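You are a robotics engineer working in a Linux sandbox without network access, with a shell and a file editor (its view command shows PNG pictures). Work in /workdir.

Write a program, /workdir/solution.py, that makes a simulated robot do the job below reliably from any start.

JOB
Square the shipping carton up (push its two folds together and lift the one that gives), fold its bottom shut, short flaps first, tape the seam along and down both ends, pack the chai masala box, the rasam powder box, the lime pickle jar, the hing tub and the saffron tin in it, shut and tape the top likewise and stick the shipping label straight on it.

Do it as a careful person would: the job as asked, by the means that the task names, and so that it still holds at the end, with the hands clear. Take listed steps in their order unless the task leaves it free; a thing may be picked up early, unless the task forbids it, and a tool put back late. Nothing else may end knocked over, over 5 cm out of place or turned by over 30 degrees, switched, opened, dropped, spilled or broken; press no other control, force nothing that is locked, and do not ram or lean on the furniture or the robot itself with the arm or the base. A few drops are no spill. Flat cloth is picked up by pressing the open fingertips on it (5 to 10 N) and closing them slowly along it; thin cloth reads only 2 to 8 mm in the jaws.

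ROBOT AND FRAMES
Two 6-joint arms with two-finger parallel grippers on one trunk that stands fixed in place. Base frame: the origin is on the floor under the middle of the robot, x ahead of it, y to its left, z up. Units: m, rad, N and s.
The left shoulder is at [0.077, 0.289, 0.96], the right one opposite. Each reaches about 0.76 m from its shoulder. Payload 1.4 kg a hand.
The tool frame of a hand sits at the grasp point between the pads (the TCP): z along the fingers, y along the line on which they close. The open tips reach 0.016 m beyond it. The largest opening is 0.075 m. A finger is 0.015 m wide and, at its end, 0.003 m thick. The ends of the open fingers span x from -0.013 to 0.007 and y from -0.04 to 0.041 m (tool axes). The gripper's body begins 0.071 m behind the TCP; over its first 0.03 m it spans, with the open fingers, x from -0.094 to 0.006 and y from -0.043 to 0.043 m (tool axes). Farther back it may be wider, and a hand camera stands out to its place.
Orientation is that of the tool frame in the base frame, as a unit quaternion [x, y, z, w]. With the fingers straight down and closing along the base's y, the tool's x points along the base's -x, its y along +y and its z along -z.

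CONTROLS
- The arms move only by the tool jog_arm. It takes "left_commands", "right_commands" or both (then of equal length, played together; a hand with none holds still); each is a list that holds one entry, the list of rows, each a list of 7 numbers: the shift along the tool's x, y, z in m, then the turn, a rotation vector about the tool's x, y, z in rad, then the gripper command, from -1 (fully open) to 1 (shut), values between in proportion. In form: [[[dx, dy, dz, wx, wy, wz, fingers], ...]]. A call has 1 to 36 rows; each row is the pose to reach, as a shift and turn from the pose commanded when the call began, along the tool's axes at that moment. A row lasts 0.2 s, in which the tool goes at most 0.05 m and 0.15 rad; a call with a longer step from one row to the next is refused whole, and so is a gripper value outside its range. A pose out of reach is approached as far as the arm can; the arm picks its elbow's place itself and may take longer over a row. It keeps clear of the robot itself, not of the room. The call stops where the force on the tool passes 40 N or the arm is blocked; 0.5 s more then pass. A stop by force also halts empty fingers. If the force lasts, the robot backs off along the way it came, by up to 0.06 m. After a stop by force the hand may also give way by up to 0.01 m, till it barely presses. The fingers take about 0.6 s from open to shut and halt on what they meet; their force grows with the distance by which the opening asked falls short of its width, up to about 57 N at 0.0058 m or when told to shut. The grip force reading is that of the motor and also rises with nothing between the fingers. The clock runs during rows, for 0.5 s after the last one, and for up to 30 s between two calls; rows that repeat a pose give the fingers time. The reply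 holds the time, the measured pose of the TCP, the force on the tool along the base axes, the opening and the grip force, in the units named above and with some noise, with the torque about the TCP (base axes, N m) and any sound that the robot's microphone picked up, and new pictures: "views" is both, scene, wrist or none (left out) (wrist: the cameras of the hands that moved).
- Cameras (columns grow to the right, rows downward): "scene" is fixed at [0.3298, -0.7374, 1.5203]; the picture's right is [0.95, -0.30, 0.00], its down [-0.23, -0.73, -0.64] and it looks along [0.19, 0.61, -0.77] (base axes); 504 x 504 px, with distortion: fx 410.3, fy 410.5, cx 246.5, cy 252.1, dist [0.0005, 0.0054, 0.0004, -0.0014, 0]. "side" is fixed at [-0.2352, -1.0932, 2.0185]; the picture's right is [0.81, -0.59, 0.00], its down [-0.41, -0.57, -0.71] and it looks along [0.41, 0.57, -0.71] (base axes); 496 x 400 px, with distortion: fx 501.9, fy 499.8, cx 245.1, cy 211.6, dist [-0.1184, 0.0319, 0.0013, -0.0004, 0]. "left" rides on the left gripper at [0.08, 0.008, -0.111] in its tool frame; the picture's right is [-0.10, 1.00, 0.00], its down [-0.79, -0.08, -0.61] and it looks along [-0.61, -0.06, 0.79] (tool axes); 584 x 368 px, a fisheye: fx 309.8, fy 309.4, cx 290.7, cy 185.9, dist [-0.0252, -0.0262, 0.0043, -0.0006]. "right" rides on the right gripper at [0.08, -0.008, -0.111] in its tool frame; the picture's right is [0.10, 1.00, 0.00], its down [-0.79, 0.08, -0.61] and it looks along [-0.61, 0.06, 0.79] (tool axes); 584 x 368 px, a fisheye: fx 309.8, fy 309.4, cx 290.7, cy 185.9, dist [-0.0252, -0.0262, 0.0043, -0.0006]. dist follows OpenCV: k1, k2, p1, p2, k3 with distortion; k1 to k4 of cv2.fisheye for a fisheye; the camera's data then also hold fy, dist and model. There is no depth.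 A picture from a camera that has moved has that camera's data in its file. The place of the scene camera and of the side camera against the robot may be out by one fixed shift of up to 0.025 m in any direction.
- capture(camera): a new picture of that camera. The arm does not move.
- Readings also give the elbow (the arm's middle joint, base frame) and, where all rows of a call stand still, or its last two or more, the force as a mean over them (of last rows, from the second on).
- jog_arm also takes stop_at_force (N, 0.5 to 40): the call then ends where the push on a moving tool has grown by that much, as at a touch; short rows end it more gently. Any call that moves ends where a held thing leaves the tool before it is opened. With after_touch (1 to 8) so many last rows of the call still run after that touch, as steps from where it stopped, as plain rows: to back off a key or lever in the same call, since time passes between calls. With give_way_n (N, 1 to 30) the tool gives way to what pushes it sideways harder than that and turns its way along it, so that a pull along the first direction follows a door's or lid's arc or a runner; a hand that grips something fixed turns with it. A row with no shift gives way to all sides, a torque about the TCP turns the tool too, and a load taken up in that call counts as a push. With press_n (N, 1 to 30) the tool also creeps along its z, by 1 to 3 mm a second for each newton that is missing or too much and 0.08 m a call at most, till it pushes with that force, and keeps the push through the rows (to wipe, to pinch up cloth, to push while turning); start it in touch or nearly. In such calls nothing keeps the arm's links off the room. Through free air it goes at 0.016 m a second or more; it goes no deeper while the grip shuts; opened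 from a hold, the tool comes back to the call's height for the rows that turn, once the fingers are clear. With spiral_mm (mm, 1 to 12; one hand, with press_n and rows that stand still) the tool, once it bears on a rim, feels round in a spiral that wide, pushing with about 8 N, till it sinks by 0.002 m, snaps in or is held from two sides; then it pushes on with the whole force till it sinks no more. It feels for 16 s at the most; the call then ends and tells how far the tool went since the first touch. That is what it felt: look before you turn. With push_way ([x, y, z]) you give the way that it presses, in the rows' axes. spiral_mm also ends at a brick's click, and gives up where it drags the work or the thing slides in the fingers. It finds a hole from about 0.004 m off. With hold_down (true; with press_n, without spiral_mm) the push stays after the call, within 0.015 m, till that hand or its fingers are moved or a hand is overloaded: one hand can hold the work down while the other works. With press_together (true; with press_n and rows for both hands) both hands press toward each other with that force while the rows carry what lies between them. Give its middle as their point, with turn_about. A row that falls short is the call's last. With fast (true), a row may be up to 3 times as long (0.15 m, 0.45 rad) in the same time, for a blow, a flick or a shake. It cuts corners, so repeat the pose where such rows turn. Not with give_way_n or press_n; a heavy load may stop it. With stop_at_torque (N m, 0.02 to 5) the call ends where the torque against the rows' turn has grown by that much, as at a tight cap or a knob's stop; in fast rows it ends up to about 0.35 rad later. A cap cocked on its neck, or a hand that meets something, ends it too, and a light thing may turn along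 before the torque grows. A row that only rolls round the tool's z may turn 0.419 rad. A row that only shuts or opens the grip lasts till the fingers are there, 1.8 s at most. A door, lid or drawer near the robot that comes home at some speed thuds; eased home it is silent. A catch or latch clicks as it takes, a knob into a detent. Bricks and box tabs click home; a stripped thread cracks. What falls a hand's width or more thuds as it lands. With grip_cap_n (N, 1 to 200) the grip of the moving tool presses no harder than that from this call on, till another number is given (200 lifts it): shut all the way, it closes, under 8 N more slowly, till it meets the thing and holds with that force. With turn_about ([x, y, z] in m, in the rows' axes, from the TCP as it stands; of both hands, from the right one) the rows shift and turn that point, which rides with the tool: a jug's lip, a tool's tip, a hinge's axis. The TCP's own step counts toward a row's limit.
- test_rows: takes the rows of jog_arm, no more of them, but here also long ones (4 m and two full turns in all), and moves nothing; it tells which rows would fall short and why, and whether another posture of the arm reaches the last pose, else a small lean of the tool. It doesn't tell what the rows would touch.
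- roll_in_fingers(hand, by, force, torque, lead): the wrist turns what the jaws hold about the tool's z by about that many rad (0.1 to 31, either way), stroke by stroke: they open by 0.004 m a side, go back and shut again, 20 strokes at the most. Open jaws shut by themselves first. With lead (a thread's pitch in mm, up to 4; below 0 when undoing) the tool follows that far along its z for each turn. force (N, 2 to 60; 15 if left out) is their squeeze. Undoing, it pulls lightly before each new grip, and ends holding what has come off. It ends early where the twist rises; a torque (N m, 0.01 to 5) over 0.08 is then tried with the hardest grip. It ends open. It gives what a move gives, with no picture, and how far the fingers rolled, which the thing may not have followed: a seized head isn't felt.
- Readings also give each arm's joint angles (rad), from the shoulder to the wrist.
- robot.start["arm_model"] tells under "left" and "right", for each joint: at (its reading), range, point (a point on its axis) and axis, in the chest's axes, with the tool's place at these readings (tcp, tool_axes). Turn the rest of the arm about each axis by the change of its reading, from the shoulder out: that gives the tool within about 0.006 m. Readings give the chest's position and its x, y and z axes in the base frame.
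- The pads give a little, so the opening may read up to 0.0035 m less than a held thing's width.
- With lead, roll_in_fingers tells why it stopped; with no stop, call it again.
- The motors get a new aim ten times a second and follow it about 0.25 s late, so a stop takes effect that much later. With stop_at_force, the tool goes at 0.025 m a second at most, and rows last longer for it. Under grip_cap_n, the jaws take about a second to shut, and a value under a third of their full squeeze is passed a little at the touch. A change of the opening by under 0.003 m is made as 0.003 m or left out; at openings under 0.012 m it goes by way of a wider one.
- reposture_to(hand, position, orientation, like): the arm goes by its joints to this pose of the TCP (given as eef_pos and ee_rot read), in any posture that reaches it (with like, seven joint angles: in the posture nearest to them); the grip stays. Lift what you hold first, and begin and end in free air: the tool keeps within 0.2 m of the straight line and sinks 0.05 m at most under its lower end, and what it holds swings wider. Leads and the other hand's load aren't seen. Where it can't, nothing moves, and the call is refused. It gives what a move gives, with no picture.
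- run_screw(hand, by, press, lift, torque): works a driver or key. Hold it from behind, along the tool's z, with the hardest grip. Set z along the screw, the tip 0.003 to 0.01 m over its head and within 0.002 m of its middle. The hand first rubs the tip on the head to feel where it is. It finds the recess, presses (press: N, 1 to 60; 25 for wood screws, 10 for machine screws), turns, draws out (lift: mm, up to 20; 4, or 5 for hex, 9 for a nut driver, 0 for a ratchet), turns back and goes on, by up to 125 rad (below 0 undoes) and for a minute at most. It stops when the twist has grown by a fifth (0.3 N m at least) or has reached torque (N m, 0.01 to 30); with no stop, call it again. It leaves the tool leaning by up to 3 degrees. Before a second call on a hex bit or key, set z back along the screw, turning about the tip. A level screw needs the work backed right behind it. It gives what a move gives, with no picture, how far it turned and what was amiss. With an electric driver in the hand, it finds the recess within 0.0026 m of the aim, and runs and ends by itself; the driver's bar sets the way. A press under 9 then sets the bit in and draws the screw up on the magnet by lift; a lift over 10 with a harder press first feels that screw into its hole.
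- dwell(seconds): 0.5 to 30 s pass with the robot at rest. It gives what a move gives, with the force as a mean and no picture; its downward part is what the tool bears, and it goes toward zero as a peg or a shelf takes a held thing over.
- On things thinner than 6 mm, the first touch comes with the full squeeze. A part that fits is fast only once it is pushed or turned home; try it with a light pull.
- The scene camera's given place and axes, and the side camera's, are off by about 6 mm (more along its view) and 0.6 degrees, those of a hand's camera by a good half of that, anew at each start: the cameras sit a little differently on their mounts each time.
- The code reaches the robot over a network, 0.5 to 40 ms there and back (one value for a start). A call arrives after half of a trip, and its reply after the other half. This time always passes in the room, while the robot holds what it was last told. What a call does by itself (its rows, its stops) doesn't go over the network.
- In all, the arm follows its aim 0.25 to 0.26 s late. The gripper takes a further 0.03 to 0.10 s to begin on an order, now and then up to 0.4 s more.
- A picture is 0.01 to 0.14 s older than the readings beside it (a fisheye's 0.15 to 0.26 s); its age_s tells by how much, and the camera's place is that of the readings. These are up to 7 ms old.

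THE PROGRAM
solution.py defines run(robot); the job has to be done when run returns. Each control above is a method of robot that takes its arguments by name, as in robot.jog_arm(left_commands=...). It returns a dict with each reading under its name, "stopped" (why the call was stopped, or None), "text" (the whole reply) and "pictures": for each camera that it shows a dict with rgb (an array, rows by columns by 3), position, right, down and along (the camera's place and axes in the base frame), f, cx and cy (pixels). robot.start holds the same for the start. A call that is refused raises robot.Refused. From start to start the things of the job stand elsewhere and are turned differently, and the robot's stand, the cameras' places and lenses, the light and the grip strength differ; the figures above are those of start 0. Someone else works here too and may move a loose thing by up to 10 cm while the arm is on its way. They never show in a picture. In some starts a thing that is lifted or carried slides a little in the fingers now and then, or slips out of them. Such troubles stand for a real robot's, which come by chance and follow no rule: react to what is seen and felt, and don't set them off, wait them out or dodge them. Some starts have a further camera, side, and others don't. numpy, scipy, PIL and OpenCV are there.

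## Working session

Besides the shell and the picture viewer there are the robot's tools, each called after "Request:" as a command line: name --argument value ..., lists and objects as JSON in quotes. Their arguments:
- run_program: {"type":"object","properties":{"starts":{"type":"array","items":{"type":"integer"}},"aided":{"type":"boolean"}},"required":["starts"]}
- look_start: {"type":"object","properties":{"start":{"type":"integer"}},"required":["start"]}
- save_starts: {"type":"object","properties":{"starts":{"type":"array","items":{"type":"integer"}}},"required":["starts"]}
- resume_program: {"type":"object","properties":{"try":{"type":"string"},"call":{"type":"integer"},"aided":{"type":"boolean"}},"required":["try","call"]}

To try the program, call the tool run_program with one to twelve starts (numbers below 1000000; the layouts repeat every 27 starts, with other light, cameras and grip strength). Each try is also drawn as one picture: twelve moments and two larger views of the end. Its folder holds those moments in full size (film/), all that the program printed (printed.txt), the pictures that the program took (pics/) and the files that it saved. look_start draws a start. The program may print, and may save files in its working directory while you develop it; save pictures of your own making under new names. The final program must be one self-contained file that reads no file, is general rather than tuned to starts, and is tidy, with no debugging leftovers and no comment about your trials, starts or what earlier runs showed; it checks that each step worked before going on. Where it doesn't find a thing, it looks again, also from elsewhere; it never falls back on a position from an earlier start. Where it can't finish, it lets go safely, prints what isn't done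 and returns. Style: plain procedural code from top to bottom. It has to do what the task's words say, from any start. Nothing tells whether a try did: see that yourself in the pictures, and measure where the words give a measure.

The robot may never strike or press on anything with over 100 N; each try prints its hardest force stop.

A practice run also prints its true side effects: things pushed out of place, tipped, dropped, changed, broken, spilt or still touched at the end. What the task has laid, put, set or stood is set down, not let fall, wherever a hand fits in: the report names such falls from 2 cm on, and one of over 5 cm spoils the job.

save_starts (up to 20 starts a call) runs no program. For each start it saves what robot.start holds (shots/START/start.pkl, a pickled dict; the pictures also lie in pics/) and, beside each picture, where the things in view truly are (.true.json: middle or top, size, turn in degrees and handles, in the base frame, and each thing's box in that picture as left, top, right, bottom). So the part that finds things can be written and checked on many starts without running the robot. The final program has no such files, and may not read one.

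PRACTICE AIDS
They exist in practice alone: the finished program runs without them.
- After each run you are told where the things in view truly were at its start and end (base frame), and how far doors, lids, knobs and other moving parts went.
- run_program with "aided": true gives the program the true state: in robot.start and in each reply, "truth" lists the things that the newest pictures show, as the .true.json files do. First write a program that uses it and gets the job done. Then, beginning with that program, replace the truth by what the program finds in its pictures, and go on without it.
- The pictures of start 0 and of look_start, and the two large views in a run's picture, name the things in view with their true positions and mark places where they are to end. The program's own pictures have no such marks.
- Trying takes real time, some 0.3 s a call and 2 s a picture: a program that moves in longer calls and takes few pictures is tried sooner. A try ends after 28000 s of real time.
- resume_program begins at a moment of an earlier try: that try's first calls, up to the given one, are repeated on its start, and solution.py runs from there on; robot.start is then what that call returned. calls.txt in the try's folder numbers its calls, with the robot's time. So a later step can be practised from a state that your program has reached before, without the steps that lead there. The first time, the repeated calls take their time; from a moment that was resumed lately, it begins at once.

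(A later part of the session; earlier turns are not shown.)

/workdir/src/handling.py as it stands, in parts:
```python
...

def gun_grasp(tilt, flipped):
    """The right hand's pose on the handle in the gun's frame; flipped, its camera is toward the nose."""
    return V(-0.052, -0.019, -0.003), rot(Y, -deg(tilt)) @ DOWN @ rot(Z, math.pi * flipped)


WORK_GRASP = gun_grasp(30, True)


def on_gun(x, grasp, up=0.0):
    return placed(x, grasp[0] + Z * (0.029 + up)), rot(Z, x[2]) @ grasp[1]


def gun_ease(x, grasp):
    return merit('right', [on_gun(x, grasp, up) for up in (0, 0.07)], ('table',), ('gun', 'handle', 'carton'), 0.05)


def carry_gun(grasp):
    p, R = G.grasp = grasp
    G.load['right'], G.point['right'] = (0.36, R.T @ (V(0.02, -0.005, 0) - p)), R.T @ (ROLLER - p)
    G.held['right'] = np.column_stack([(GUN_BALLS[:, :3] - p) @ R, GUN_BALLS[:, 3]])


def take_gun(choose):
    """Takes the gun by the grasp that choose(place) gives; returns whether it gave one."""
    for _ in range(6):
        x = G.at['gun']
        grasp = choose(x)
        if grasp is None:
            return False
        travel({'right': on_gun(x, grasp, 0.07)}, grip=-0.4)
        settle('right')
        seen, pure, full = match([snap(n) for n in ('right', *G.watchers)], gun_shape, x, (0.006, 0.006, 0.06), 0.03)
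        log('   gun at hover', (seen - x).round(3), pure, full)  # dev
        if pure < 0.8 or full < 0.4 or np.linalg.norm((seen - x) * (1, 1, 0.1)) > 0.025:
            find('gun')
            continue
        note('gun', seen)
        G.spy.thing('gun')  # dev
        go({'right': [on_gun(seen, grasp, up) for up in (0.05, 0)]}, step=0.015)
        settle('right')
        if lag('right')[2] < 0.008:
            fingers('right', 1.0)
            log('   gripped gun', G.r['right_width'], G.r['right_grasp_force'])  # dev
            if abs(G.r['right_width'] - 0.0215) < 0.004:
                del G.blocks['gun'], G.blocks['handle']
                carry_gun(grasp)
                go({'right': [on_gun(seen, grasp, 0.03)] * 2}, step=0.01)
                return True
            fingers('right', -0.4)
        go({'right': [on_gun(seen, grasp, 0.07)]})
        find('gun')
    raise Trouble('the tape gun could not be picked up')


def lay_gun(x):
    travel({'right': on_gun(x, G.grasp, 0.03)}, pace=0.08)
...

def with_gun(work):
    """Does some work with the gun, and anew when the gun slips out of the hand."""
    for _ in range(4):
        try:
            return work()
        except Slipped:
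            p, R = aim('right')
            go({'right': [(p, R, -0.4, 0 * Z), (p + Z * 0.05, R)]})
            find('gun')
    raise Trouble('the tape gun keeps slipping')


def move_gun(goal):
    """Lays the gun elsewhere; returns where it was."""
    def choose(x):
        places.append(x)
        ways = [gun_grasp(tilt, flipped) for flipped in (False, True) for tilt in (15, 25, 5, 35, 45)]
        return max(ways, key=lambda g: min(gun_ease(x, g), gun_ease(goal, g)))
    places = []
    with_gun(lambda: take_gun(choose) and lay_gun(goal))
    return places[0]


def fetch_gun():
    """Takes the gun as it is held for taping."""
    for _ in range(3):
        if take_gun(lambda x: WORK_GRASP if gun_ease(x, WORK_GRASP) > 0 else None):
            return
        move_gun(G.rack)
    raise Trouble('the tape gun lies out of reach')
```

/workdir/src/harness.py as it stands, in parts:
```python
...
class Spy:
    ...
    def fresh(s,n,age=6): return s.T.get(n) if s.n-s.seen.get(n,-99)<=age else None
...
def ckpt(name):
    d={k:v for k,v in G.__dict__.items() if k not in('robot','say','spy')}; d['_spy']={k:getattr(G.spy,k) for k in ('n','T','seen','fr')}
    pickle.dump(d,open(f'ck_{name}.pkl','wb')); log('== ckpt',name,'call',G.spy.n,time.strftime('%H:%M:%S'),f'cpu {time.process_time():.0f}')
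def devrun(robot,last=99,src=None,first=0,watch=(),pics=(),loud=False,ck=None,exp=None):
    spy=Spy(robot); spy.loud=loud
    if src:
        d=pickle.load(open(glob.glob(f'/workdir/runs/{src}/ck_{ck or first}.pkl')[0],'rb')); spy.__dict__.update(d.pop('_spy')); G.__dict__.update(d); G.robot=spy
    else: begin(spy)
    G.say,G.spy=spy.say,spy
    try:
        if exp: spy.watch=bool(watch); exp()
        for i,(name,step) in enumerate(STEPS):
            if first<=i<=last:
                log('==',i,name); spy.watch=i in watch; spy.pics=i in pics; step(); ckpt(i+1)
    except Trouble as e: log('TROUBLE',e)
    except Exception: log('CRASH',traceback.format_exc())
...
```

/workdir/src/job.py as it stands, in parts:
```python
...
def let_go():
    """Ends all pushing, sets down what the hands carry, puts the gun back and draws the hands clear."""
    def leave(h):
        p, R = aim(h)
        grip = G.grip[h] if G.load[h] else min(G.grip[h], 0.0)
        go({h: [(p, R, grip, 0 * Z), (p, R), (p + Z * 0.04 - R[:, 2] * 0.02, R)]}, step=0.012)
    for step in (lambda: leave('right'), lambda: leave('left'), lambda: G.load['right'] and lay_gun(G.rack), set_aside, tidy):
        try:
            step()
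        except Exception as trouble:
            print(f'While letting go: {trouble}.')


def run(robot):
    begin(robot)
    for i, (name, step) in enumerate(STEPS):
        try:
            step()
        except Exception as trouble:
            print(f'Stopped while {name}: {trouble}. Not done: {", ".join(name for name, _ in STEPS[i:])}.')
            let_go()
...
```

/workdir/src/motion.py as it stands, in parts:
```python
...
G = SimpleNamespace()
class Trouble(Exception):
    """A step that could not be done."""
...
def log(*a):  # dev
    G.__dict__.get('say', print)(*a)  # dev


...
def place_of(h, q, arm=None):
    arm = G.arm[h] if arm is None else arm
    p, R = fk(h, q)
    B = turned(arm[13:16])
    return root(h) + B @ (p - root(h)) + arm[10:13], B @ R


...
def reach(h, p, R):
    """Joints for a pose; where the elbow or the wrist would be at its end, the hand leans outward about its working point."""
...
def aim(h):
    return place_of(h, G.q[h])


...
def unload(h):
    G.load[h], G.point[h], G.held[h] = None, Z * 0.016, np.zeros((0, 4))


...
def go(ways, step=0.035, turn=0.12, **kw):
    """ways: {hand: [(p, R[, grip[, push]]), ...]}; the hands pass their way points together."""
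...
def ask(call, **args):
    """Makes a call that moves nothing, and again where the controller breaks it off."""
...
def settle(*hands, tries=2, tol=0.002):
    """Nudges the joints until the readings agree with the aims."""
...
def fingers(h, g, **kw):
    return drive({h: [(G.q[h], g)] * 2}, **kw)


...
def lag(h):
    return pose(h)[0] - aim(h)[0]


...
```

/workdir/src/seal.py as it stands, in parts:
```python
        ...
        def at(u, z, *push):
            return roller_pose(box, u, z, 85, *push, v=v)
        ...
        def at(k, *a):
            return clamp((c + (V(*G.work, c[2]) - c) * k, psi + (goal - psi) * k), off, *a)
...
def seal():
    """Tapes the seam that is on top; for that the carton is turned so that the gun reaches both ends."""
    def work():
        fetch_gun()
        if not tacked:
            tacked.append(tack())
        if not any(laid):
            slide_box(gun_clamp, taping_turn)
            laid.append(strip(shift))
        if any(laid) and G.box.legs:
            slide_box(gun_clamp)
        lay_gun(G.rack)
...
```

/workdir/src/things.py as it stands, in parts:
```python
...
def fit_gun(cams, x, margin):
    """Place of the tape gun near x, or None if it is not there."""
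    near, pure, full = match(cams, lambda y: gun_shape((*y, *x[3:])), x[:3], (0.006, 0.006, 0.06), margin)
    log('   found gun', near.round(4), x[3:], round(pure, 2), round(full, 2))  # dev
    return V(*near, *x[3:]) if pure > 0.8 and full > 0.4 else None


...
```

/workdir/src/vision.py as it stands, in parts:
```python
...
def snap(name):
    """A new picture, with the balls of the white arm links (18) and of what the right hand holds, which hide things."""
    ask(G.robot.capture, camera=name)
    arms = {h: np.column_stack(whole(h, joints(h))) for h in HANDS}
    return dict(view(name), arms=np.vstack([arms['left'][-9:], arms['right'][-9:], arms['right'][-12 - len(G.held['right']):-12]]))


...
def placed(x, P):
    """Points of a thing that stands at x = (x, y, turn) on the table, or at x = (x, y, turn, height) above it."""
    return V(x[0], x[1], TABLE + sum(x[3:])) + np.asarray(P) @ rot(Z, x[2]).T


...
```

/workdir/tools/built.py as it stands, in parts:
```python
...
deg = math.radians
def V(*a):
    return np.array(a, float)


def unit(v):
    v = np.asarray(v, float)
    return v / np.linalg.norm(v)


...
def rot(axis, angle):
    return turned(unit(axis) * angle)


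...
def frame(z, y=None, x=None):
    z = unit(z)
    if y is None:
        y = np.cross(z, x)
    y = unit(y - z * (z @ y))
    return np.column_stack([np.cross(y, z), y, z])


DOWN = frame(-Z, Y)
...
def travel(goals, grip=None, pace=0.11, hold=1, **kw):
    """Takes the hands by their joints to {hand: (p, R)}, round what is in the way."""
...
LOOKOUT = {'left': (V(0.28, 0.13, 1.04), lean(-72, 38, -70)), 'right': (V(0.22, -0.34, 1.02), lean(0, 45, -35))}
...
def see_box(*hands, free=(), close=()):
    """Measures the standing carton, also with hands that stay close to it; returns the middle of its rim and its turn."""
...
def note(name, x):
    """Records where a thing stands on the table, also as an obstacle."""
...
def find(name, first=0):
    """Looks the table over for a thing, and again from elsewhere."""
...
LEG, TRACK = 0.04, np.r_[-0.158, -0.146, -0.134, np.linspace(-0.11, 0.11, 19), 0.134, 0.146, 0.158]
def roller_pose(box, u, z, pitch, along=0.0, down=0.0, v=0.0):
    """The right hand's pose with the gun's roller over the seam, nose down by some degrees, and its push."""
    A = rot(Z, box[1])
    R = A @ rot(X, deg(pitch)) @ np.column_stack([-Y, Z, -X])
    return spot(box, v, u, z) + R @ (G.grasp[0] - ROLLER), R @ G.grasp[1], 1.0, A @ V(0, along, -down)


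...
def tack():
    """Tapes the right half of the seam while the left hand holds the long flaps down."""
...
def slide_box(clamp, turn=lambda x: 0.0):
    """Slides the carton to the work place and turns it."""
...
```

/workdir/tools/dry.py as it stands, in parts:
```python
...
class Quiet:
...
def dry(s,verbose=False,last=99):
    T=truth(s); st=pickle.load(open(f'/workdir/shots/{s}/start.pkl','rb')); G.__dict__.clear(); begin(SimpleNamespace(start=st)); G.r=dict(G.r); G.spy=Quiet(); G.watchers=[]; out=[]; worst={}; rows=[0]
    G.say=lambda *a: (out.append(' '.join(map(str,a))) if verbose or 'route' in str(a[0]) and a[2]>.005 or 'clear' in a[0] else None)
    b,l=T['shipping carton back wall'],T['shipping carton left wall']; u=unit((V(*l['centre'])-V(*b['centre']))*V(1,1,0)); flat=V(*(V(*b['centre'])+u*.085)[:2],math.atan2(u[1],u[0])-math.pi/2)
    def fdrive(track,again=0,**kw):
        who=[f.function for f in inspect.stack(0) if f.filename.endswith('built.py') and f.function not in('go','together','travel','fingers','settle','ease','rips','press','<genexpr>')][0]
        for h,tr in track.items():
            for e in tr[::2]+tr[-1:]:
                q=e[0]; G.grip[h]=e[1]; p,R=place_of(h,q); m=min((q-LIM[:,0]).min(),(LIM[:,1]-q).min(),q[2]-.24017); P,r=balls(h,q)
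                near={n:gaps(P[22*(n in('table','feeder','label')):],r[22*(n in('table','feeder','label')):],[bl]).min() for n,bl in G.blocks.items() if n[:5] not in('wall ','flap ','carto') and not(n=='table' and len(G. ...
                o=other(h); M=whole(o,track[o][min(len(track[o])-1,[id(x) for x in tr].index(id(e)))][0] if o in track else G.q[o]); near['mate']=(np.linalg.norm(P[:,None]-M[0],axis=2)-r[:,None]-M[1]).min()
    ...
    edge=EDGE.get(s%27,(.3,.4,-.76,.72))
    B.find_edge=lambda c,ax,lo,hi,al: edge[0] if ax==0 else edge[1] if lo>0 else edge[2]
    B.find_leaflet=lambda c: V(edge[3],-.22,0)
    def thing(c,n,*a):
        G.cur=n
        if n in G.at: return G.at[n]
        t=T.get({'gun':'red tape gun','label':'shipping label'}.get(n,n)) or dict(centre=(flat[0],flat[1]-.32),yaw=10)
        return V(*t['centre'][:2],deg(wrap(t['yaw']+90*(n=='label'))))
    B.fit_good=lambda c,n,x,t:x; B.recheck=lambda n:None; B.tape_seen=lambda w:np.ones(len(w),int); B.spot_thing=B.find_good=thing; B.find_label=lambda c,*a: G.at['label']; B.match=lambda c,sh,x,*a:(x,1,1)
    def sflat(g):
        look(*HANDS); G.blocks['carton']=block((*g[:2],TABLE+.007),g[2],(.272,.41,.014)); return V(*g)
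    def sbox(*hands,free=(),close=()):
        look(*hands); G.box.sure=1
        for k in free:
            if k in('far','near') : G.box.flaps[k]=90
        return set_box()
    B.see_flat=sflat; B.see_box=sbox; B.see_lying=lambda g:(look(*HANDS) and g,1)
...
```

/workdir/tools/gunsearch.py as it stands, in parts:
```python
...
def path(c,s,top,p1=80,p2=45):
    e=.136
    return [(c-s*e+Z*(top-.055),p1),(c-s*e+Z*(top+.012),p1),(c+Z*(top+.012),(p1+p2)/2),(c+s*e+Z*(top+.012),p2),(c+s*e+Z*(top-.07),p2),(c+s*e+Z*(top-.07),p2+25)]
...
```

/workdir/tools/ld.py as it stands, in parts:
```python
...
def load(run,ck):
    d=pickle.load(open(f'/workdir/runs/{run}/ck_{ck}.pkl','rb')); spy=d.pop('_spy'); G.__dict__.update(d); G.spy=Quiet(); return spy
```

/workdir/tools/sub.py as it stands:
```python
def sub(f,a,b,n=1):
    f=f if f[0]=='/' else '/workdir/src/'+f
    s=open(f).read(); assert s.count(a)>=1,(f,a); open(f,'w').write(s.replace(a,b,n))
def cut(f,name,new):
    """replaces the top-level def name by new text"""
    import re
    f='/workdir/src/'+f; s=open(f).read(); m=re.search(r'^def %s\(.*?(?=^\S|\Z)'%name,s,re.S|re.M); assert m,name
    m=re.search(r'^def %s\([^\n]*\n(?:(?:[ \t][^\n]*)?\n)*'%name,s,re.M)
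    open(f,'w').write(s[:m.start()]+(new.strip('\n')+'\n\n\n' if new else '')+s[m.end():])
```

```bash
cd /workdir; grep -n "def frame" -A10 src/geo.py; grep -n "== ckpt" runs/104_start43/log.txt runs/104_start51/log.txt | cut -c1-80; grep -n -A12 "held thing left" runs/100_start7/log.txt | sed -n 1,60p | cut -c1-170; cat tools/build.py; sed -n 95,168p src/fold.py
```

```text
32:def frame(z, y=None, x=None):
33-    z = unit(z)
34-    if y is None:
35-        y = np.cross(z, x)
36-    y = unit(y - z * (z @ y))
37-    return np.column_stack([np.cross(y, z), y, z])
38-
39-
40-DOWN = frame(-Z, Y)
41-LIM = np.array([[-2.583, 3.019], [-1.535, 2.059], [0.035, 3.054], [-1.535, 1.535], [0.035, 3.106], [-2.059, 2.059]])
42-
runs/104_start43/log.txt:28:[43 76s] == ckpt 1 call 43 19:01:31 cpu 7
runs/104_start43/log.txt:42:[85 144s] == ckpt 2 call 85 19:02:46 cpu 10
runs/104_start43/log.txt:46:[95 168s] == ckpt 3 call 95 19:03:10 cpu 10
runs/104_start43/log.txt:65:[153 288s] == ckpt 4 call 153 19:05:08 cpu 13
runs/104_start43/log.txt:118:[280 504s] == ckpt 5 call 280 19:08:45 cpu 18
runs/104_start43/log.txt:127:[306 568s] == ckpt 6 call 306 19:09:38 cpu 22
runs/104_start43/log.txt:165:[417 732s] == ckpt 7 call 417 19:12:02 cpu 32
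runs/104_start43/log.txt:180:[463 825s] == ckpt 8 call 463 19:13:49 cpu 36
runs/104_start43/log.txt:218:[538 959s] == ckpt 9 call 538 19:16:40 cpu 39
runs/104_start43/log.txt:228:[583 1031s] == ckpt 10 call 583 19:17:59 cpu 42
runs/104_start43/log.txt:234:[600 1057s] == ckpt 11 call 600 19:18:21 cpu 42
runs/104_start51/log.txt:34:[62 96s] == ckpt 1 call 62 19:01:56 cpu 8
runs/104_start51/log.txt:52:[118 179s] == ckpt 2 call 118 19:03:20 cpu 11
runs/104_start51/log.txt:57:[130 203s] == ckpt 3 call 130 19:03:42 cpu 12
runs/104_start51/log.txt:76:[188 320s] == ckpt 4 call 188 19:05:33 cpu 14
runs/104_start51/log.txt:118:[279 474s] == ckpt 5 call 279 19:08:17 cpu 18
runs/104_start51/log.txt:126:[308 540s] == ckpt 6 call 308 19:09:12 cpu 22
runs/104_start51/log.txt:170:[439 737s] == ckpt 7 call 439 19:12:01 cpu 32
runs/104_start51/log.txt:185:[486 827s] == ckpt 8 call 486 19:13:40 cpu 34
runs/104_start51/log.txt:224:[564 963s] == ckpt 9 call 564 19:16:31 cpu 37
runs/104_start51/log.txt:234:[613 1039s] == ckpt 10 call 613 19:17:45 cpu 40
runs/104_start51/log.txt:240:[632 1066s] == ckpt 11 call 632 19:18:09 cpu 40
61:[103 167s]    >> stopped in row 6 (right hand): the held thing left the tool; the commanded pose is now the measured one [-1.4, -0.1, -1.9] [-1.3, -0.8, 0.1]
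62-[103 167s]    pinch 0.0122 6.1
63-[110 182s]    box [ 0.494 -0.172] -1 skew=-23 0.99/0.98 err [-3.  1.] 1 | backB=-3 leftW=67
64-[110 182s] == ckpt 3 call 110 16:43:35 cpu 9
65-[110 182s] == 3 folding its bottom shut
66-[111 186s]      ~ backB=-3 [0.405, -0.14, 0.876] yaw -93
67-[112 190s]      ~ backB=-3 [0.407, -0.136, 0.876] yaw -93
68-[112 190s]    pinch right 0.0027 50.5 [ 1.  0. -0.]
69-[113 197s]      ~ backB=-3 leftW=85 rightB=25 [0.332, -0.14, 0.876] yaw -87
70-[115 202s]      ~ leftW=85 rightB=25 [0.332, -0.14, 0.876] yaw -87
71-[119 202s]    box [ 0.429 -0.138] 4 skew=-5 right=19 1.00/0.98 err [-3.  1.] 0 | backB=-3 leftW=85 rightB=25
72-[120 206s]      ~ backB=-3 leftW=85 rightB=25 [0.332, -0.14, 0.876] yaw -87
73-[121 209s]      ~ backB=-3 leftW=86 rightB=25 [0.332, -0.137, 0.877] yaw -87
--
116:[187 338s]    >> heard: thud | stopped in row 2 (right hand): the held thing left the tool; the commanded pose is now the measured one [0.2, -0.3, 3.4] [0.2, -0.3, 0.
117-[197 352s]    found gun [ 0.6581 -0.489   1.3746] 0.97 0.84
118-[197 352s]    !! eased right 20 [ 0.667 -0.544  0.836]
119-[203 361s]    gun at hover [-0.    -0.001  0.004] 0.9855 0.6336
120-[203 361s]      err gun [-5. -3.] 0 tilt 0
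121-[203 361s]    !! eased right 10 [ 0.642 -0.536  0.825]
122-[206 366s]    >> stopped in row 2 (right hand): the arm was blocked (hand on something outside); the commanded pose is now the measured one [-1.0, 0.0, 2.3] [-0.8, 1.
123-[208 368s]    gripped gun 0 38.7
124-[209 370s]    !! eased right 15 [ 0.663 -0.544  0.817]
125-[218 383s]    found gun [ 0.6836 -0.4997  1.5593] 0.97 0.84
126-[218 383s]    !! eased right 20 [ 0.702 -0.552  0.836]
127-[224 392s]    gun at hover [-0.008 -0.004 -0.025] 0.9601 0.5852
128-[224 392s]      err gun [-14.  -7.] -2 tilt 0
#!/usr/bin/env python
"""build.py final | build.py 'devrun args'  -> solution.py ; always writes tools/built.py (dev, importable)"""
import sys,re
ORDER='geo motion space vision calib things carton scene handling erect fold seal pack job'.split()
def join(dev):
    imports,body=[],[]
    for m in ORDER+['harness']*dev:
        out=[]
        for l in open(f'/workdir/src/{m}.py').read().split('\n'):
            if re.match(r'from (%s) import \*'%'|'.join(ORDER),l): continue
            if re.match(r'(import|from) \S+',l): imports.append(l); continue
            if l.rstrip().endswith('# dev') and not dev: continue
            out.append(l)
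        body.append('\n'.join(out).strip('\n'))
    std=sorted({l for l in imports if re.match(r'(import|from) (math|re|types|itertools|pickle)',l)},key=lambda l:(l[0]=='f',l)); rest=sorted(set(imports)-set(std),key=lambda l:(l[0]=='f',l))
    head=open('/workdir/src/head.txt').read()
    return re.sub(r'\n{4,}','\n\n\n',head+'\n'.join(std)+'\n\n'+'\n'.join(rest)+'\n\n'+'\n\n\n'.join(body)+'\n')
open('/workdir/tools/built.py','w').write(join(True))
if len(sys.argv)>1:
    open('/workdir/solution.py','w').write(join(False) if sys.argv[1]=='final' else join(True)+(open(sys.argv[2]).read() if len(sys.argv)>2 else '')+f'\ndef run(robot):\n    devrun(robot,{sys.argv[1]})\n')
    together([at(first), at(first + 7, torque * 0.6), at(first + 17, torque), at(first + 30, torque), *(at(bend, 0.16) for bend in (60, 75, 90, 100) if bend > first + 30)], step=0.012)
    log('   short', *((lag(h) * 1000).round() for h in HANDS))  # dev
    go({'right': [at(80, 0.05)['right'], at(60)['right'], at(45, gap=0.02)['right'], bar(0.085, -0.19), bar(0.072, -0.08)]}, step=0.02)
    G.point['right'] = BAR
    settle('right')
    go({'right': [bar(0.047, -0.077), bar(0.025, -0.069, 1.5), bar(0.005, -0.064, 2.5), bar(-0.007, -0.063, 3)]}, step=0.008)
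    log('   bar', (lag('right') * 1000).round())  # dev
    G.point['right'] = (BAR + Z * 0.016) / 2
    together([{'left': e['left'], 'right': bar(-0.007, -0.063, down)} for e, down in ((at(92, 0.1), 3.5), (at(80), 4.5), (at(60, gap=0.02), 4.5))], step=0.012)
    log('   bridge', (lag('right') * 1000).round())  # dev
    set_box(left=90, right=90)
    see_box('left')


def hold_pose(box, up, down=0.0, v=0.0):
    """The left hand's open fingertips, one on each long flap."""
    return (*tip(spot(box, v, 0.085, up), rot(Z, box[1]) @ lean(-90, 54)), -1.0, -Z * down)


def leave_flap():
    p, R = aim('left')
    go({'left': [(p, R, 0.65, 0 * Z), (p, R), (p, R), (p + rot(Z, G.box.psi) @ V(0, 0.06, 0.012), R)]}, step=0.012)


def fold_far():
    """Bends the far flap over the short ones, which it then keeps down, and lets the right hand press it flat."""
    held = box = pinch_flap('left', 'far', 70, 0.09)

    def far(bend, ahead, down):
        return flap_pose(held, 'far', 70, 0.09, bend, ahead, down=down)

    def bar(up, v, down=0.0):
        return bar_pose(box, up, -0.085, v, 54, down)
    go({'left': [far(0, 0, 4), far(5, 6, 6), far(20, 8, 6), far(40, 5, 5)]}, step=0.01, turn=0.08)
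    log('   far 40', (lag('left') * 1000).round())  # dev
    go({'right': [bar_pose(box, 0.03, -0.063, -0.022, 42, 0, 5), bar_pose(box, 0.085, -0.075, -0.022, 46, 0, 5)]}, step=0.012)
    G.point['right'] = BAR
    go({'left': [far(55, 2, 4), far(64, 0, 4)], 'right': [bar(0.085, 0), bar(0.07, 0.05)]}, step=0.01, turn=0.08)
    set_box(far=64)
    box = see_box(close=('right',))
    go({'right': [bar(0.055, 0.061)]}, step=0.012)
    settle('right')
    go({'right': [bar(0.035, 0.061, 1), bar(0.028, 0.06, 3)]}, step=0.012)
    leave_flap()
    go({'right': [bar(0.012, 0.057, 5), bar(0.002, 0.056, 7), bar(0.002, 0.056, 10), bar(0.002, 0.056, 13)]}, step=0.008)
    log('   far shut', (lag('right') * 1000).round())  # dev
    set_box(far=90)
    see_box('left', close=('right',))


def fold_near():
    """Creases the near flap and sweeps it flat; in the end the left hand holds both long flaps down."""
    box = pinch_flap('left', 'near', 78, 0.09)

    def near(bend, ahead, down):
        return flap_pose(box, 'near', 78, 0.09, bend, ahead, down=down)

    def sweeping(bend, down):
        return hold_pose(box, 0.003 + 0.055 * math.cos(deg(bend)), down, 0.055 * math.sin(deg(bend)) - 0.05)
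    go({'left': [near(5, 6, 3), near(20, 8, 4), near(50, 5, 4), near(64, 0, 4), near(40, 0, 0)]}, step=0.01, turn=0.08)
    leave_flap()
    set_box(near=35)
    travel({'left': hold_pose(box, 0.11, 0, -0.042)}, grip=-1.0)
    go({'left': [sweeping(*e) for e in ((10, 0), (30, 0), (45, 1), (60, 2), (75, 3), (90, 4), (90, 8), (90, 12))]}, step=0.01)
    log('   held', (lag('left') * 1000).round())  # dev
    p, R = aim('right')
    go({'right': [(p, R, 1.0, -Z * 5), (p + Z * 0.01, R, 1.0, 0 * Z), (p + Z * 0.08, R)]}, step=0.012)
    unload('right')
    set_box(near=90)
    see_box('right')
    if lag('left')[2] > 0.008:
        raise Trouble('the long flaps are not down')
```

```bash
cd /workdir; cat > /tmp/e3.py <<'EOF'
import sys; sys.path.insert(0,'/workdir/tools')
from sub import *
cut('handling.py','gun_grasp','''def gun_grasp(tilt, flipped, side=0, turn=0):
    """The right hand's pose on the handle in the gun's frame; flipped, its camera is toward the nose.

    Taken from one side or askew, the gun turns square to the jaws as they shut."""
    return V(-0.052, -0.019, -0.003), rot(X, deg(side)) @ rot(Z, deg(turn)) @ rot(Y, -deg(tilt)) @ DOWN @ rot(Z, math.pi * flipped)


def squared(grasp):
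    p, R = grasp
    return p, frame(R[:, 2] * (1, 0, 1), Y * np.sign(R[1, 1]))
''')
sub('handling.py','''WORK_GRASP = gun_grasp(30, True)
''','''WORK_GRASP = gun_grasp(30, True)
PLAIN_GRASPS = [gun_grasp(tilt, flipped) for flipped in (False, True) for tilt in (15, 25, 5, 35, 45)]
ODD_GRASPS = [gun_grasp(tilt, flipped, side, turn) for turn in (0, -25, 25) for side in (0, -15, 15, -30, 30)
              for tilt, flipped in ((5, False), (25, False), (45, False), (-30, True), (-10, True), (15, True), (40, True))]
''')
cut('handling.py','on_gun','''def on_gun(x, grasp, up=0.0):
    p, R = grasp
    return placed(x, p + Z * 0.029 + unit(Z - R[:, 1] * R[2, 1]) * up), rot(Z, x[2]) @ R
''')
cut('handling.py','take_gun','''def take_gun(choose):
    """Takes the gun by the grasp that choose(place) gives; returns whether it gave one."""
    for _ in range(6):
        x = G.at.pop('gun') if 'gun' in G.at else find('gun')
        grasp = choose(x)
        if grasp is None:
            note('gun', x)
            return False
        travel({'right': on_gun(x, grasp, 0.07)}, grip=-0.4)
        settle('right')
        seen = fit_gun([snap(n) for n in ('right', *G.watchers)], x, 0.03)
        if seen is not None and np.linalg.norm((seen - x)[:3] * (1, 1, 0.1)) < 0.025:
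            note('gun', seen)
            G.spy.thing('gun')  # dev
            go({'right': [on_gun(seen, grasp, up) for up in (0.05, 0)]}, step=0.015)
            settle('right')
            if lag('right')[2] < 0.008:
                fingers('right', 1.0)
                log('   gripped gun', G.r['right_width'], G.r['right_grasp_force'])  # dev
                if G.r['right_width'] > 0.0175:
                    carry_gun(squared(grasp))
                    p, R = aim('right')
                    go({'right': [(p + Z * (0.03 + 0.04 * abs(R[2, 1])), R)] * 2}, step=0.01)
                    if abs(G.r['right_width'] - 0.0215) < 0.004:
                        del G.blocks['gun'], G.blocks['handle'], G.at['gun']
                        return True
                    go({'right': [(p, R)]}, step=0.01)
                    unload('right')
                fingers('right', -0.4)
            go({'right': [on_gun(seen, grasp, 0.07)]})
        G.at.pop('gun', None)
    raise Trouble('the tape gun could not be picked up')
''')
cut('handling.py','with_gun','''def leave(h):
    """Ends a hand's push, opens it unless it carries something, and draws it back a little."""
    p, R = aim(h)
    go({h: [(p, R, G.grip[h] if G.load[h] else min(G.grip[h], -0.4), 0 * Z), (p, R), (p + Z * 0.04 - R[:, 2] * 0.02, R)]}, step=0.012)
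    if not G.load[h]:
        unload(h)


def with_gun(work):
    """Does some work with the gun, and anew when the gun slips out of the hand."""
    for _ in range(4):
        try:
            return work()
        except Slipped:
            G.at.pop('gun', None)
            leave('right')
    raise Trouble('the tape gun keeps slipping')
''')
cut('handling.py','move_gun','''def move_gun(goal):
    """Lays the gun elsewhere, by way of a third place where no grasp suits both; returns where it was."""
    def choose(x):
        starts.append(x)
        for grasps_, places in ((PLAIN_GRASPS, [goal]), (ODD_GRASPS, [goal]), (ODD_GRASPS, halfway)):
            fit = [(ease - 0.02 * (1 - abs(g[1][1, 1])), g) for g in grasps_ if (ease := gun_ease(x, g)) > 0]
            rated = [(min(ease, there), g, place) for ease, g in fit for place in places if (there := gun_ease(place, squared(g))) > 0]
            if rated:
                _, grasp, G.halt = max(rated, key=lambda e: e[0])
                log('   gun way', round(_, 3), grasp[1][:, 2].round(2), grasp[1][:, 1].round(2), G.halt.round(2))  # dev
                return grasp
        G.halt = goal
        return max(PLAIN_GRASPS, key=lambda g: min(gun_ease(x, g), gun_ease(goal, g)))
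    starts, halfway = [], [V(0.44, -0.55, deg(turn)) for turn in (-20, 70, -70, 120, -120, 170)]
    for _ in range(3):
        with_gun(lambda: take_gun(choose) and lay_gun(G.halt))
        if G.halt is goal:
            return starts[0]
    raise Trouble('the tape gun cannot be brought to its place')
''')
sub('job.py','''    def leave(h):
        p, R = aim(h)
        grip = G.grip[h] if G.load[h] else min(G.grip[h], 0.0)
        go({h: [(p, R, grip, 0 * Z), (p, R), (p + Z * 0.04 - R[:, 2] * 0.02, R)]}, step=0.012)
''','')
sub('seal.py','''    def work():
        fetch_gun()
''','''    def work():
        if tacked:
            leave('left')
            see_box('left')
        fetch_gun()
''')
sub('/workdir/tools/dry.py',"B.fit_good=lambda c,n,x,t:x;","B.fit_good=lambda c,n,x,t:x; B.fit_gun=lambda c,x,m:x;")
sub('/workdir/tools/dry.py',"or 'clear' in a[0]","or 'clear' in a[0] or 'gun way' in a[0]")
EOF
python3 /tmp/e3.py; python3 tools/build.py; time LAST=0 python3 tools/dry.py $(seq 0 26) 2>&1 | grep -v clear | cut -c1-150
```

```text
0 [ 0.453 -0.28 ] [ 0.443 -0.14 ] 40s |  | eased 0:room_for/l=3
         gun way 0.025 [ 0.42  0.   -0.91] [0. 1. 0.] [ 0.43 -0.65  0.44]
1 [ 0.42 -0.32] [ 0.44 -0.14] 70s |  | eased 
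         gun way 0.025 [ 0.71  0.   -0.71] [0. 1. 0.] [ 0.43 -0.67  0.44]
2 [ 0.47 -0.22] [ 0.445 -0.14 ] 42s |  | eased 0:room_for/l=3
         gun way 0.025 [ 0.26  0.   -0.97] [0. 1. 0.] [ 0.43 -0.61  0.52]
3 [ 0.445 -0.3  ] [ 0.44 -0.14] 58s |  | eased 
         gun way 0.025 [ 0.42  0.   -0.91] [0. 1. 0.] [ 0.43 -0.65  0.44]
4 [ 0.47 -0.22] [ 0.44 -0.14] 40s |  | eased 
         gun way 0.025 [ 0.26  0.   -0.97] [0. 1. 0.] [ 0.43 -0.61  0.52]
5 [ 0.47 -0.24] [ 0.44 -0.14] 24s |  | eased 
         gun way 0.025 [ 0.26  0.   -0.97] [0. 1. 0.] [ 0.43 -0.61  0.52]
6 [ 0.47 -0.22] [ 0.447 -0.14 ] 40s |  | eased 0:room_for/l=4
         gun way 0.025 [ 0.26  0.   -0.97] [0. 1. 0.] [ 0.43 -0.61  0.52]
7 [ 0.42 -0.3 ] [ 0.44 -0.14] 41s |  | eased 
         gun way 0.025 [ 0.42  0.   -0.91] [0. 1. 0.] [ 0.43 -0.65  0.44]
8 [ 0.42 -0.22] [ 0.44 -0.14] 25s |  | eased 
         gun way 0.025 [ 0.26  0.   -0.97] [0. 1. 0.] [ 0.43 -0.61  0.52]
9 [ 0.42 -0.26] [ 0.44 -0.14] 38s |  | eased 
         gun way 0.025 [ 0.26  0.   -0.97] [0. 1. 0.] [ 0.43 -0.63  0.44]
10 [ 0.42 -0.32] [ 0.41 -0.15] 41s |  | eased 
         gun way 0.025 [ 0.71  0.   -0.71] [0. 1. 0.] [ 0.43 -0.67  0.44]
11 [ 0.47 -0.32] [ 0.44 -0.14] 56s |  | eased 
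         gun way 0.025 [ 0.71  0.   -0.71] [0. 1. 0.] [ 0.43 -0.67  0.44]
12 [ 0.445 -0.22 ] [ 0.44 -0.14] 25s |  | eased 
         gun way 0.025 [ 0.26  0.   -0.97] [0. 1. 0.] [ 0.43 -0.61  0.52]
13 [ 0.445 -0.22 ] [ 0.44 -0.14] 53s |  | eased 
         gun way 0.025 [ 0.26  0.   -0.97] [0. 1. 0.] [ 0.43 -0.61  0.52]
14 [ 0.47 -0.22] [ 0.44 -0.14] 24s |  | eased 
         gun way 0.025 [ 0.26  0.   -0.97] [0. 1. 0.] [ 0.43 -0.61  0.52]
15 [ 0.47 -0.22] [ 0.44 -0.14] 24s |  | eased 
         gun way 0.025 [ 0.26  0.   -0.97] [0. 1. 0.] [ 0.43 -0.61  0.52]
16 [ 0.47 -0.3 ] [ 0.44 -0.14] 26s |  | eased 
         gun way 0.025 [ 0.42  0.   -0.91] [0. 1. 0.] [ 0.43 -0.65  0.44]
17 [ 0.42 -0.22] [ 0.44 -0.14] 40s |  | eased 
         gun way 0.025 [ 0.26  0.   -0.97] [0. 1. 0.] [ 0.43 -0.61  0.52]
18 [ 0.42 -0.22] [ 0.44 -0.14] 51s |  | eased 
         gun way 0.025 [ 0.26  0.   -0.97] [0. 1. 0.] [ 0.43 -0.61  0.52]
19 [ 0.445 -0.22 ] [ 0.44 -0.14] 39s |  | eased 
         gun way 0.025 [ 0.26  0.   -0.97] [0. 1. 0.] [ 0.43 -0.61  0.52]
20 [ 0.47 -0.24] [ 0.44 -0.14] 39s |  | eased 
         gun way 0.025 [ 0.26  0.   -0.97] [0. 1. 0.] [ 0.43 -0.61  0.52]
21 [ 0.445 -0.22 ] [ 0.44 -0.14] 40s |  | eased 
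         gun way 0.025 [ 0.26  0.   -0.97] [0. 1. 0.] [ 0.43 -0.61  0.52]
22 [ 0.42 -0.22] [ 0.44 -0.14] 39s |  | eased 
         gun way 0.025 [ 0.26  0.   -0.97] [0. 1. 0.] [ 0.43 -0.61  0.52]
23 [ 0.42 -0.32] [ 0.44 -0.14] 56s |  | eased 
         gun way 0.025 [ 0.71  0.   -0.71] [0. 1. 0.] [ 0.43 -0.67  0.44]
24 [ 0.47 -0.24] [ 0.44 -0.14] 40s |  | eased 
         gun way 0.025 [ 0.26  0.   -0.97] [0. 1. 0.] [ 0.43 -0.61  0.52]
25 [ 0.47 -0.22] [ 0.44 -0.14] 55s |  | eased 
         gun way 0.025 [ 0.26  0.   -0.97] [0. 1. 0.] [ 0.43 -0.61  0.52]
26 [ 0.445 -0.22 ] [ 0.44 -0.14] 41s |  | eased 
         gun way 0.025 [ 0.26  0.   -0.97] [0. 1. 0.] [ 0.43 -0.61  0.52]
real	0m23.572s
user	0m22.811s
sys	0m0.248s
```

```bash
cd /workdir; cat > /tmp/e4.py <<'EOF'
import sys; sys.path.insert(0,'/workdir/tools')
from sub import *
sub('handling.py','''        x = G.at.pop('gun') if 'gun' in G.at else find('gun')
        grasp = choose(x)
        if grasp is None:
            note('gun', x)
            return False
''','''        x = G.at['gun'] if 'gun' in G.at else find('gun')
        grasp = choose(x)
        if grasp is None:
            return False
        del G.at['gun']
''')
sub('handling.py','''            note('gun', seen)
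            G.spy.thing('gun')  # dev
''','''            G.at['gun'] = seen; G.spy.thing('gun'); del G.at['gun']  # dev
''')
sub('handling.py',"del G.blocks['gun'], G.blocks['handle'], G.at['gun']","del G.blocks['gun'], G.blocks['handle']")
sub('handling.py',"        G.at.pop('gun', None)\n    raise","    raise")
sub('handling.py',"            G.at.pop('gun', None)\n            leave","            leave")
sub('harness.py',"G.__dict__.update(d); G.robot=spy","G.refusals=0; G.__dict__.update(d); G.robot=spy")
EOF
python3 /tmp/e4.py; cat > exp/a.py <<'EOF'
def drop(tag):
    fingers('right',-0.6); unload('right'); ask(G.robot.dwell,seconds=1.5); snap('scene')
    t=G.spy.fresh('red tape gun',1); log('   DROP',tag,t and (t['centre'],t['yaw'],t['tilt']))
    leave('right')
def exp():
    fetch_gun(); tack(); slide_box(gun_clamp, taping_turn); ckpt('x')
    box=(G.box.c,G.box.psi)
    for tag,a in (('right end',(-0.155,-LEG,84)),('sight',(-0.02,0.04,68)),('after',(-0.17,0.06,70))):
        box=(G.box.c,G.box.psi)
        travel({'right':roller_pose(box,*a)},pace=0.08); drop(tag); see_box('left'); fetch_gun()
EOF
python3 tools/build.py "last=-1,exp=exp,src='104_start43',ck=4" exp/a.py
```

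```text
(no output)
```

Request:
resume_program --try "104_start43" --call 153 --aided true

```text
start 43: the program ran to its end; ended at 525 s after 154 calls; force stops 4, the hardest at 40 N; side effects: none; picture: runs/105_start43/film.png
truly, at the start (base frame, m): shipping carton middle [0.395, -0.131, 0.742], turned -94.0 degrees; chai masala box middle [0.545, 0.207, 0.777], turned -155.0 degrees; shipping carton inside top [0.351, -0.128, 0.828], turned -94.0 degrees; rasam powder box middle [0.287, 0.25, 0.777], turned 90.0 degrees; lime pickle jar middle [0.268, 0.074, 0.775], turned 79.0 degrees; hing tub middle [0.357, 0.19, 0.771], turned -21.0 degrees; saffron tin middle [0.411, 0.117, 0.758], turned -74.0 degrees; shipping label middle [0.553, 0.09, 0.815], turned -90.0 degrees; shipping carton left bottom flap middle [0.308, -0.09, 0.749], turned to 0.0 degrees (shut 90.0, open 0.0); shipping carton front bottom flap middle [0.302, -0.125, 0.742], turned to 0.0 degrees (shut 90.0, open 0.0); shipping carton left wall middle [0.398, -0.096, 0.749], turned to 2.0 degrees (shut 90.0, open 0.0); shipping carton left top flap middle [0.487, -0.101, 0.749], turned to 0.0 degrees (shut 90.0, open 0.0); shipping carton back bottom flap middle [0.291, -0.294, 0.752], turned to 0.0 degrees (shut 90.0, open 0.0); shipping carton front top flap middle [0.489, -0.136, 0.742], turned to 0.0 degrees (shut 90.0, open 0.0); shipping carton back wall middle [0.385, -0.3, 0.752], turned to 178.0 degrees (shut 90.0, open 0.0); shipping carton right bottom flap middle [0.293, -0.33, 0.745], turned to -0.0 degrees (shut 90.0, open 0.0)
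truly, at the end (base frame, m): shipping carton middle [0.352, -0.176, 0.876], turned -41.0 degrees; chai masala box middle [0.545, 0.207, 0.777], turned -155.0 degrees; shipping carton inside top [0.409, -0.111, 0.921], turned -41.0 degrees; rasam powder box middle [0.287, 0.25, 0.777], turned 90.0 degrees; lime pickle jar middle [0.268, 0.074, 0.775], turned 79.0 degrees; hing tub middle [0.357, 0.19, 0.771], turned -21.0 degrees; saffron tin middle [0.411, 0.117, 0.758], turned -74.0 degrees; shipping label middle [0.553, 0.09, 0.815], turned -90.0 degrees; red tape gun middle [0.741, -0.432, 0.793], turned 81.0 degrees; shipping carton left wall middle [0.319, -0.032, 0.876], turned to 88.7 degrees (shut 90.0, open 0.0); shipping carton left bottom flap middle [0.351, -0.061, 0.923], turned to 89.9 degrees (shut 90.0, open 0.0); shipping carton back bottom flap middle [0.44, -0.081, 0.927], turned to 90.2 degrees (shut 90.0, open 0.0); carton leaflet middle [0.836, -0.236, 0.873], turned -88.0 degrees; shipping carton right top flap middle [0.501, -0.192, 0.787], turned to 0.5 degrees (shut 90.0, open 0.0); shipping carton left top flap middle [0.319, -0.032, 0.787], turned to -0.1 degrees (shut 90.0, open 0.0); shipping carton right wall middle [0.502, -0.193, 0.876], turned to 88.7 degrees (shut 90.0, open 0.0)
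truly, parts that move: shipping carton left bottom flap turns from 90 (shut) to 0 (open) degrees: 0 at the start, 0 to 95.6 on the way, 89.9 at the end; shipping carton front bottom flap turns from 90 (shut) to 0 (open) degrees: 0 at the start, -1.5 to 90.2 on the way, 90.2 at the end; shipping carton left wall turns from 90 (shut) to 0 (open) degrees: 2 at the start, 2 to 110.8 on the way, 88.7 at the end; shipping carton left top flap turns from 90 (shut) to 0 (open) degrees: 0 at the start, -0.2 to 0 on the way, -0.1 at the end; shipping carton back bottom flap turns from 90 (shut) to 0 (open) degrees: 0 at the start, -26.2 to 90.3 on the way, 90.2 at the end; shipping carton front top flap turns from 90 (shut) to 0 (open) degrees: 0 at the start, -1.1 to 1.6 on the way, -0.4 at the end; shipping carton back wall turns from 90 (shut) to 0 (open) degrees: 178 at the start, 45 to 178 on the way, 91.3 at the end; shipping carton right bottom flap turns from 90 (shut) to 0 (open) degrees: -0 at the start, -0 to 100 on the way, 89.9 at the end
```

```bash
cd /workdir; cut -c1-190 runs/105_start43/log.txt | grep -v "heard: rip"
```

```text
[160 300s]    found gun [ 0.426  -0.6484  0.4292] [] 0.99 0.83
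[160 300s]      err gun [-3.  2.] 0 tilt 0
[163 304s]    gripped gun 0.0218 58.6
[167 316s]      gun tack true-model vuz [-1. -0. -5.] tilt 88 90 roller [  -1. -102.   51.]
[168 318s]      gun tack pressed true-model vuz [-1. -1. -2.] tilt 89 90 roller [ -0. -78.  15.]
[170 324s]    >> heard: snap
[175 331s]    box [ 0.449 -0.134] 2 far=90 near=87 1.00/0.98 err [-3.  1.] -1 | 
[178 340s]    short of [3. 2. 1.] [ 5.  1. -1.]
[183 346s]    box [ 0.437 -0.138] 48 0.99/0.98 err [-2.  1.] 0 | 
[183 346s] == ckpt x call 183 19:51:43 cpu 3
[185 349s]    >> heard: thud
[187 351s]    DROP right end None
[191 353s]    box [ 0.41 -0.11] 49 0.99/0.98 err [-2.  2.] 0 | 
[199 365s]    found gun [ 0.7383 -0.4178  1.363 ] [0.] 0.92 0.8
[199 365s]    !! eased right 20 [ 0.746 -0.473  0.836]
[205 373s]    found gun [ 0.7439 -0.4161  1.3617] [0.] 0.85 0.41
[205 373s]      err gun [9. 6.] -6 tilt 50
[205 373s]    !! eased right 13 [ 0.686 -0.459  0.819]
[209 379s]    >> stopped in row 1 (right hand): the force on the tool passed its limit at 40 N (the readings are from after the stop); the commande [0.5, -0.3, 0.4] [2.8, -0.2, 2.2]
[211 382s]    gripped gun 0 44.5
[212 384s]    !! eased right 12 [ 0.688 -0.458  0.779]
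[221 398s]    found gun [ 0.7394 -0.4182  1.3543] [0.] 0.92 0.8
[221 398s]    !! eased right 20 [ 0.747 -0.473  0.836]
[227 406s]    found gun [ 0.7499 -0.4072  1.4284] [0.] 0.89 0.53
[227 406s]      err gun [16. 16.] -2 tilt 50
[227 406s]    !! eased right 13 [ 0.688 -0.456  0.819]
[230 411s]    !! eased right 12 [ 0.693 -0.448  0.779]
[239 425s]    found gun [ 0.7493 -0.4249  1.2831] [0.] 0.91 0.83
[239 425s]    !! eased right 20 [ 0.753 -0.48   0.836]
[245 431s]    found gun [ 0.7401 -0.4397  1.233 ] [0.] 0.92 0.83
[245 431s]      err gun [-2. -9.] -10 tilt 59
[245 431s]    !! eased right 13 [ 0.682 -0.46   0.819]
[249 438s]    gripped gun 0 44.5
[250 439s]    !! eased right 12 [ 0.681 -0.472  0.78 ]
[259 456s]    found gun [ 0.7494 -0.4236  1.2849] [0.] 0.91 0.83
[259 456s]    !! eased right 20 [ 0.753 -0.479  0.836]
[265 462s]    found gun [ 0.7473 -0.4438  1.2537] [0.] 0.91 0.79
[265 462s]      err gun [  5. -13.] -9 tilt 59
[265 462s]    !! eased right 12 [ 0.681 -0.458  0.819]
[269 469s]    >> stopped in row 1 (right hand): the force on the tool passed its limit at 40 N (the readings are from after the stop); the commande [0.2, -0.1, 0.1] [2.5, -1.1, 2.5]
[271 471s]    gripped gun 0.0003 2.1
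[272 472s]    !! eased right 12 [ 0.682 -0.473  0.78 ]
[281 489s]    found gun [ 0.7475 -0.4244  1.295 ] [0.] 0.91 0.83
[281 489s]    !! eased right 20 [ 0.752 -0.48   0.836]
[287 497s]    found gun [ 0.7896 -0.4283  0.9716] [0.] 0.78 0.68
[295 509s]    found gun [ 0.7497 -0.4248  1.2803] [0.] 0.91 0.83
[295 509s]    !! eased right 20 [ 0.753 -0.48   0.836]
[301 515s]    found gun [ 0.7413 -0.439   1.2396] [0.] 0.92 0.83
[301 515s]      err gun [-1. -9.] -10 tilt 59
[301 515s]    !! eased right 13 [ 0.682 -0.46   0.819]
[305 522s]    gripped gun 0 41
[306 523s]    !! eased right 12 [ 0.681 -0.471  0.78 ]
[307 525s] TROUBLE the tape gun could not be picked up
```

View /workdir/runs/105_start43/film.png

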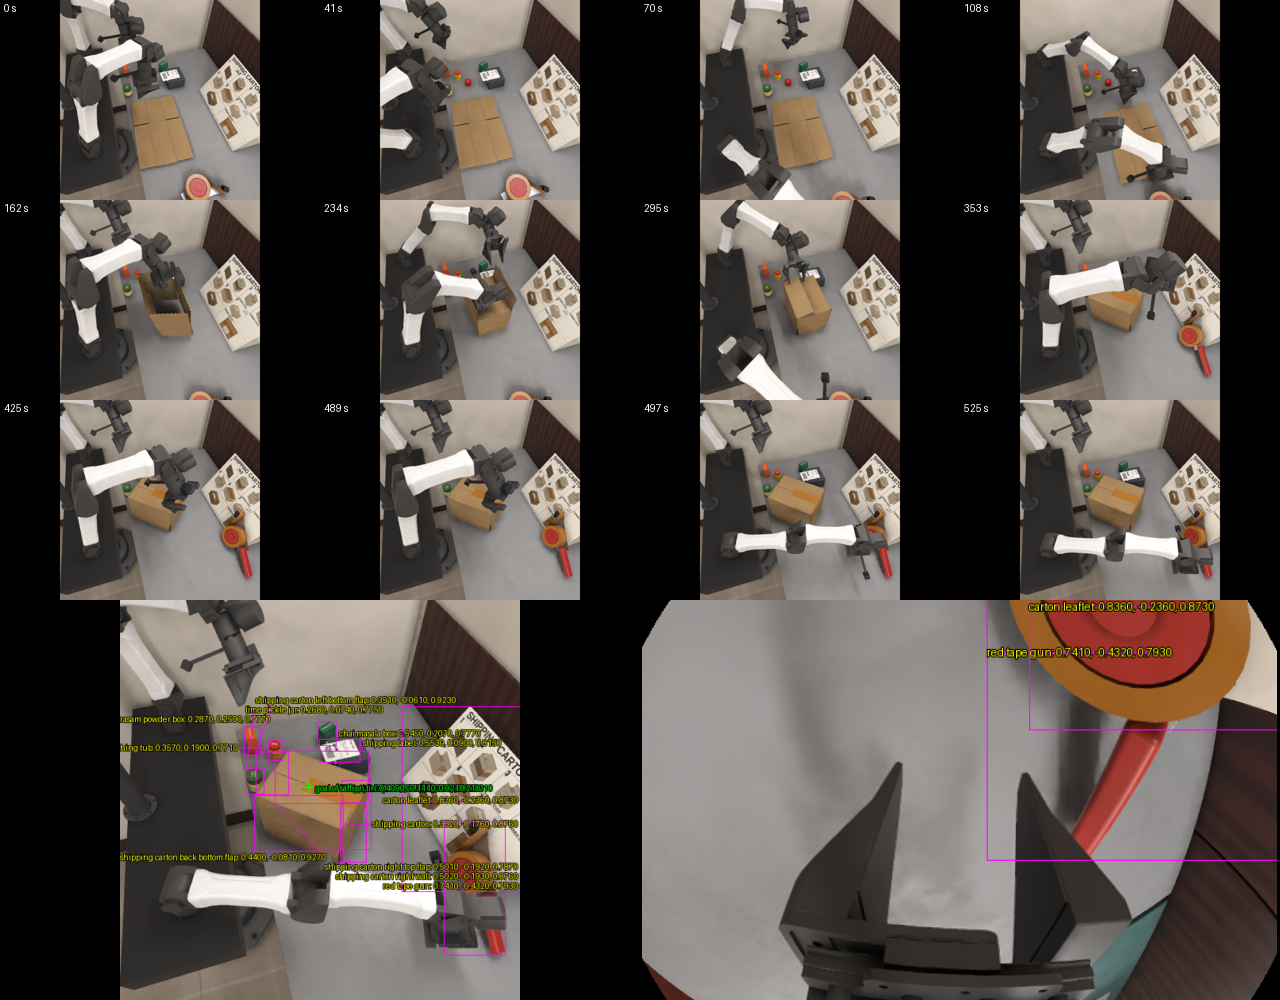

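```bash
cd /workdir; echo 0 > /tmp/cnt; cat > exp/a.py <<'EOF'
def drop(tag):
    fingers('right',-0.6); unload('right'); ask(G.robot.dwell,seconds=1.5); leave('right'); travel({'right':LOOKOUT['right']},grip=-1.0); [snap(n) for n in ('right',*G.watchers)]
    t=G.spy.fresh('red tape gun',3); log('   DROP',tag,t and (t['centre'],t['yaw'],t['tilt']))
def exp():
    i=int(open('/tmp/cnt').read()); open('/tmp/cnt','w').write(str(i+1))
    box=(G.box.c,G.box.psi); flat=(G.box.c+V(.02,-.03,0),0.0)
    a=roller_pose(box,-.17,.06,70); r=on_gun(G.rack,G.grasp,.03)
    goals=[roller_pose(box,-0.02,0.04,68),a,roller_pose(box,.04,.025,57),place_of('right',(reach('right',*a[:2])+reach('right',*r))/2),roller_pose(flat,-.19,.05,85),roller_pose((box[0]-Z*.085,box[1]),-.17,-.035,85)]
    travel({'right':goals[i]},pace=0.08); drop(i)
EOF
python3 tools/build.py "last=-1,exp=exp,src='105_start43',ck='x'" exp/a.py
```

```text
(no output)
```

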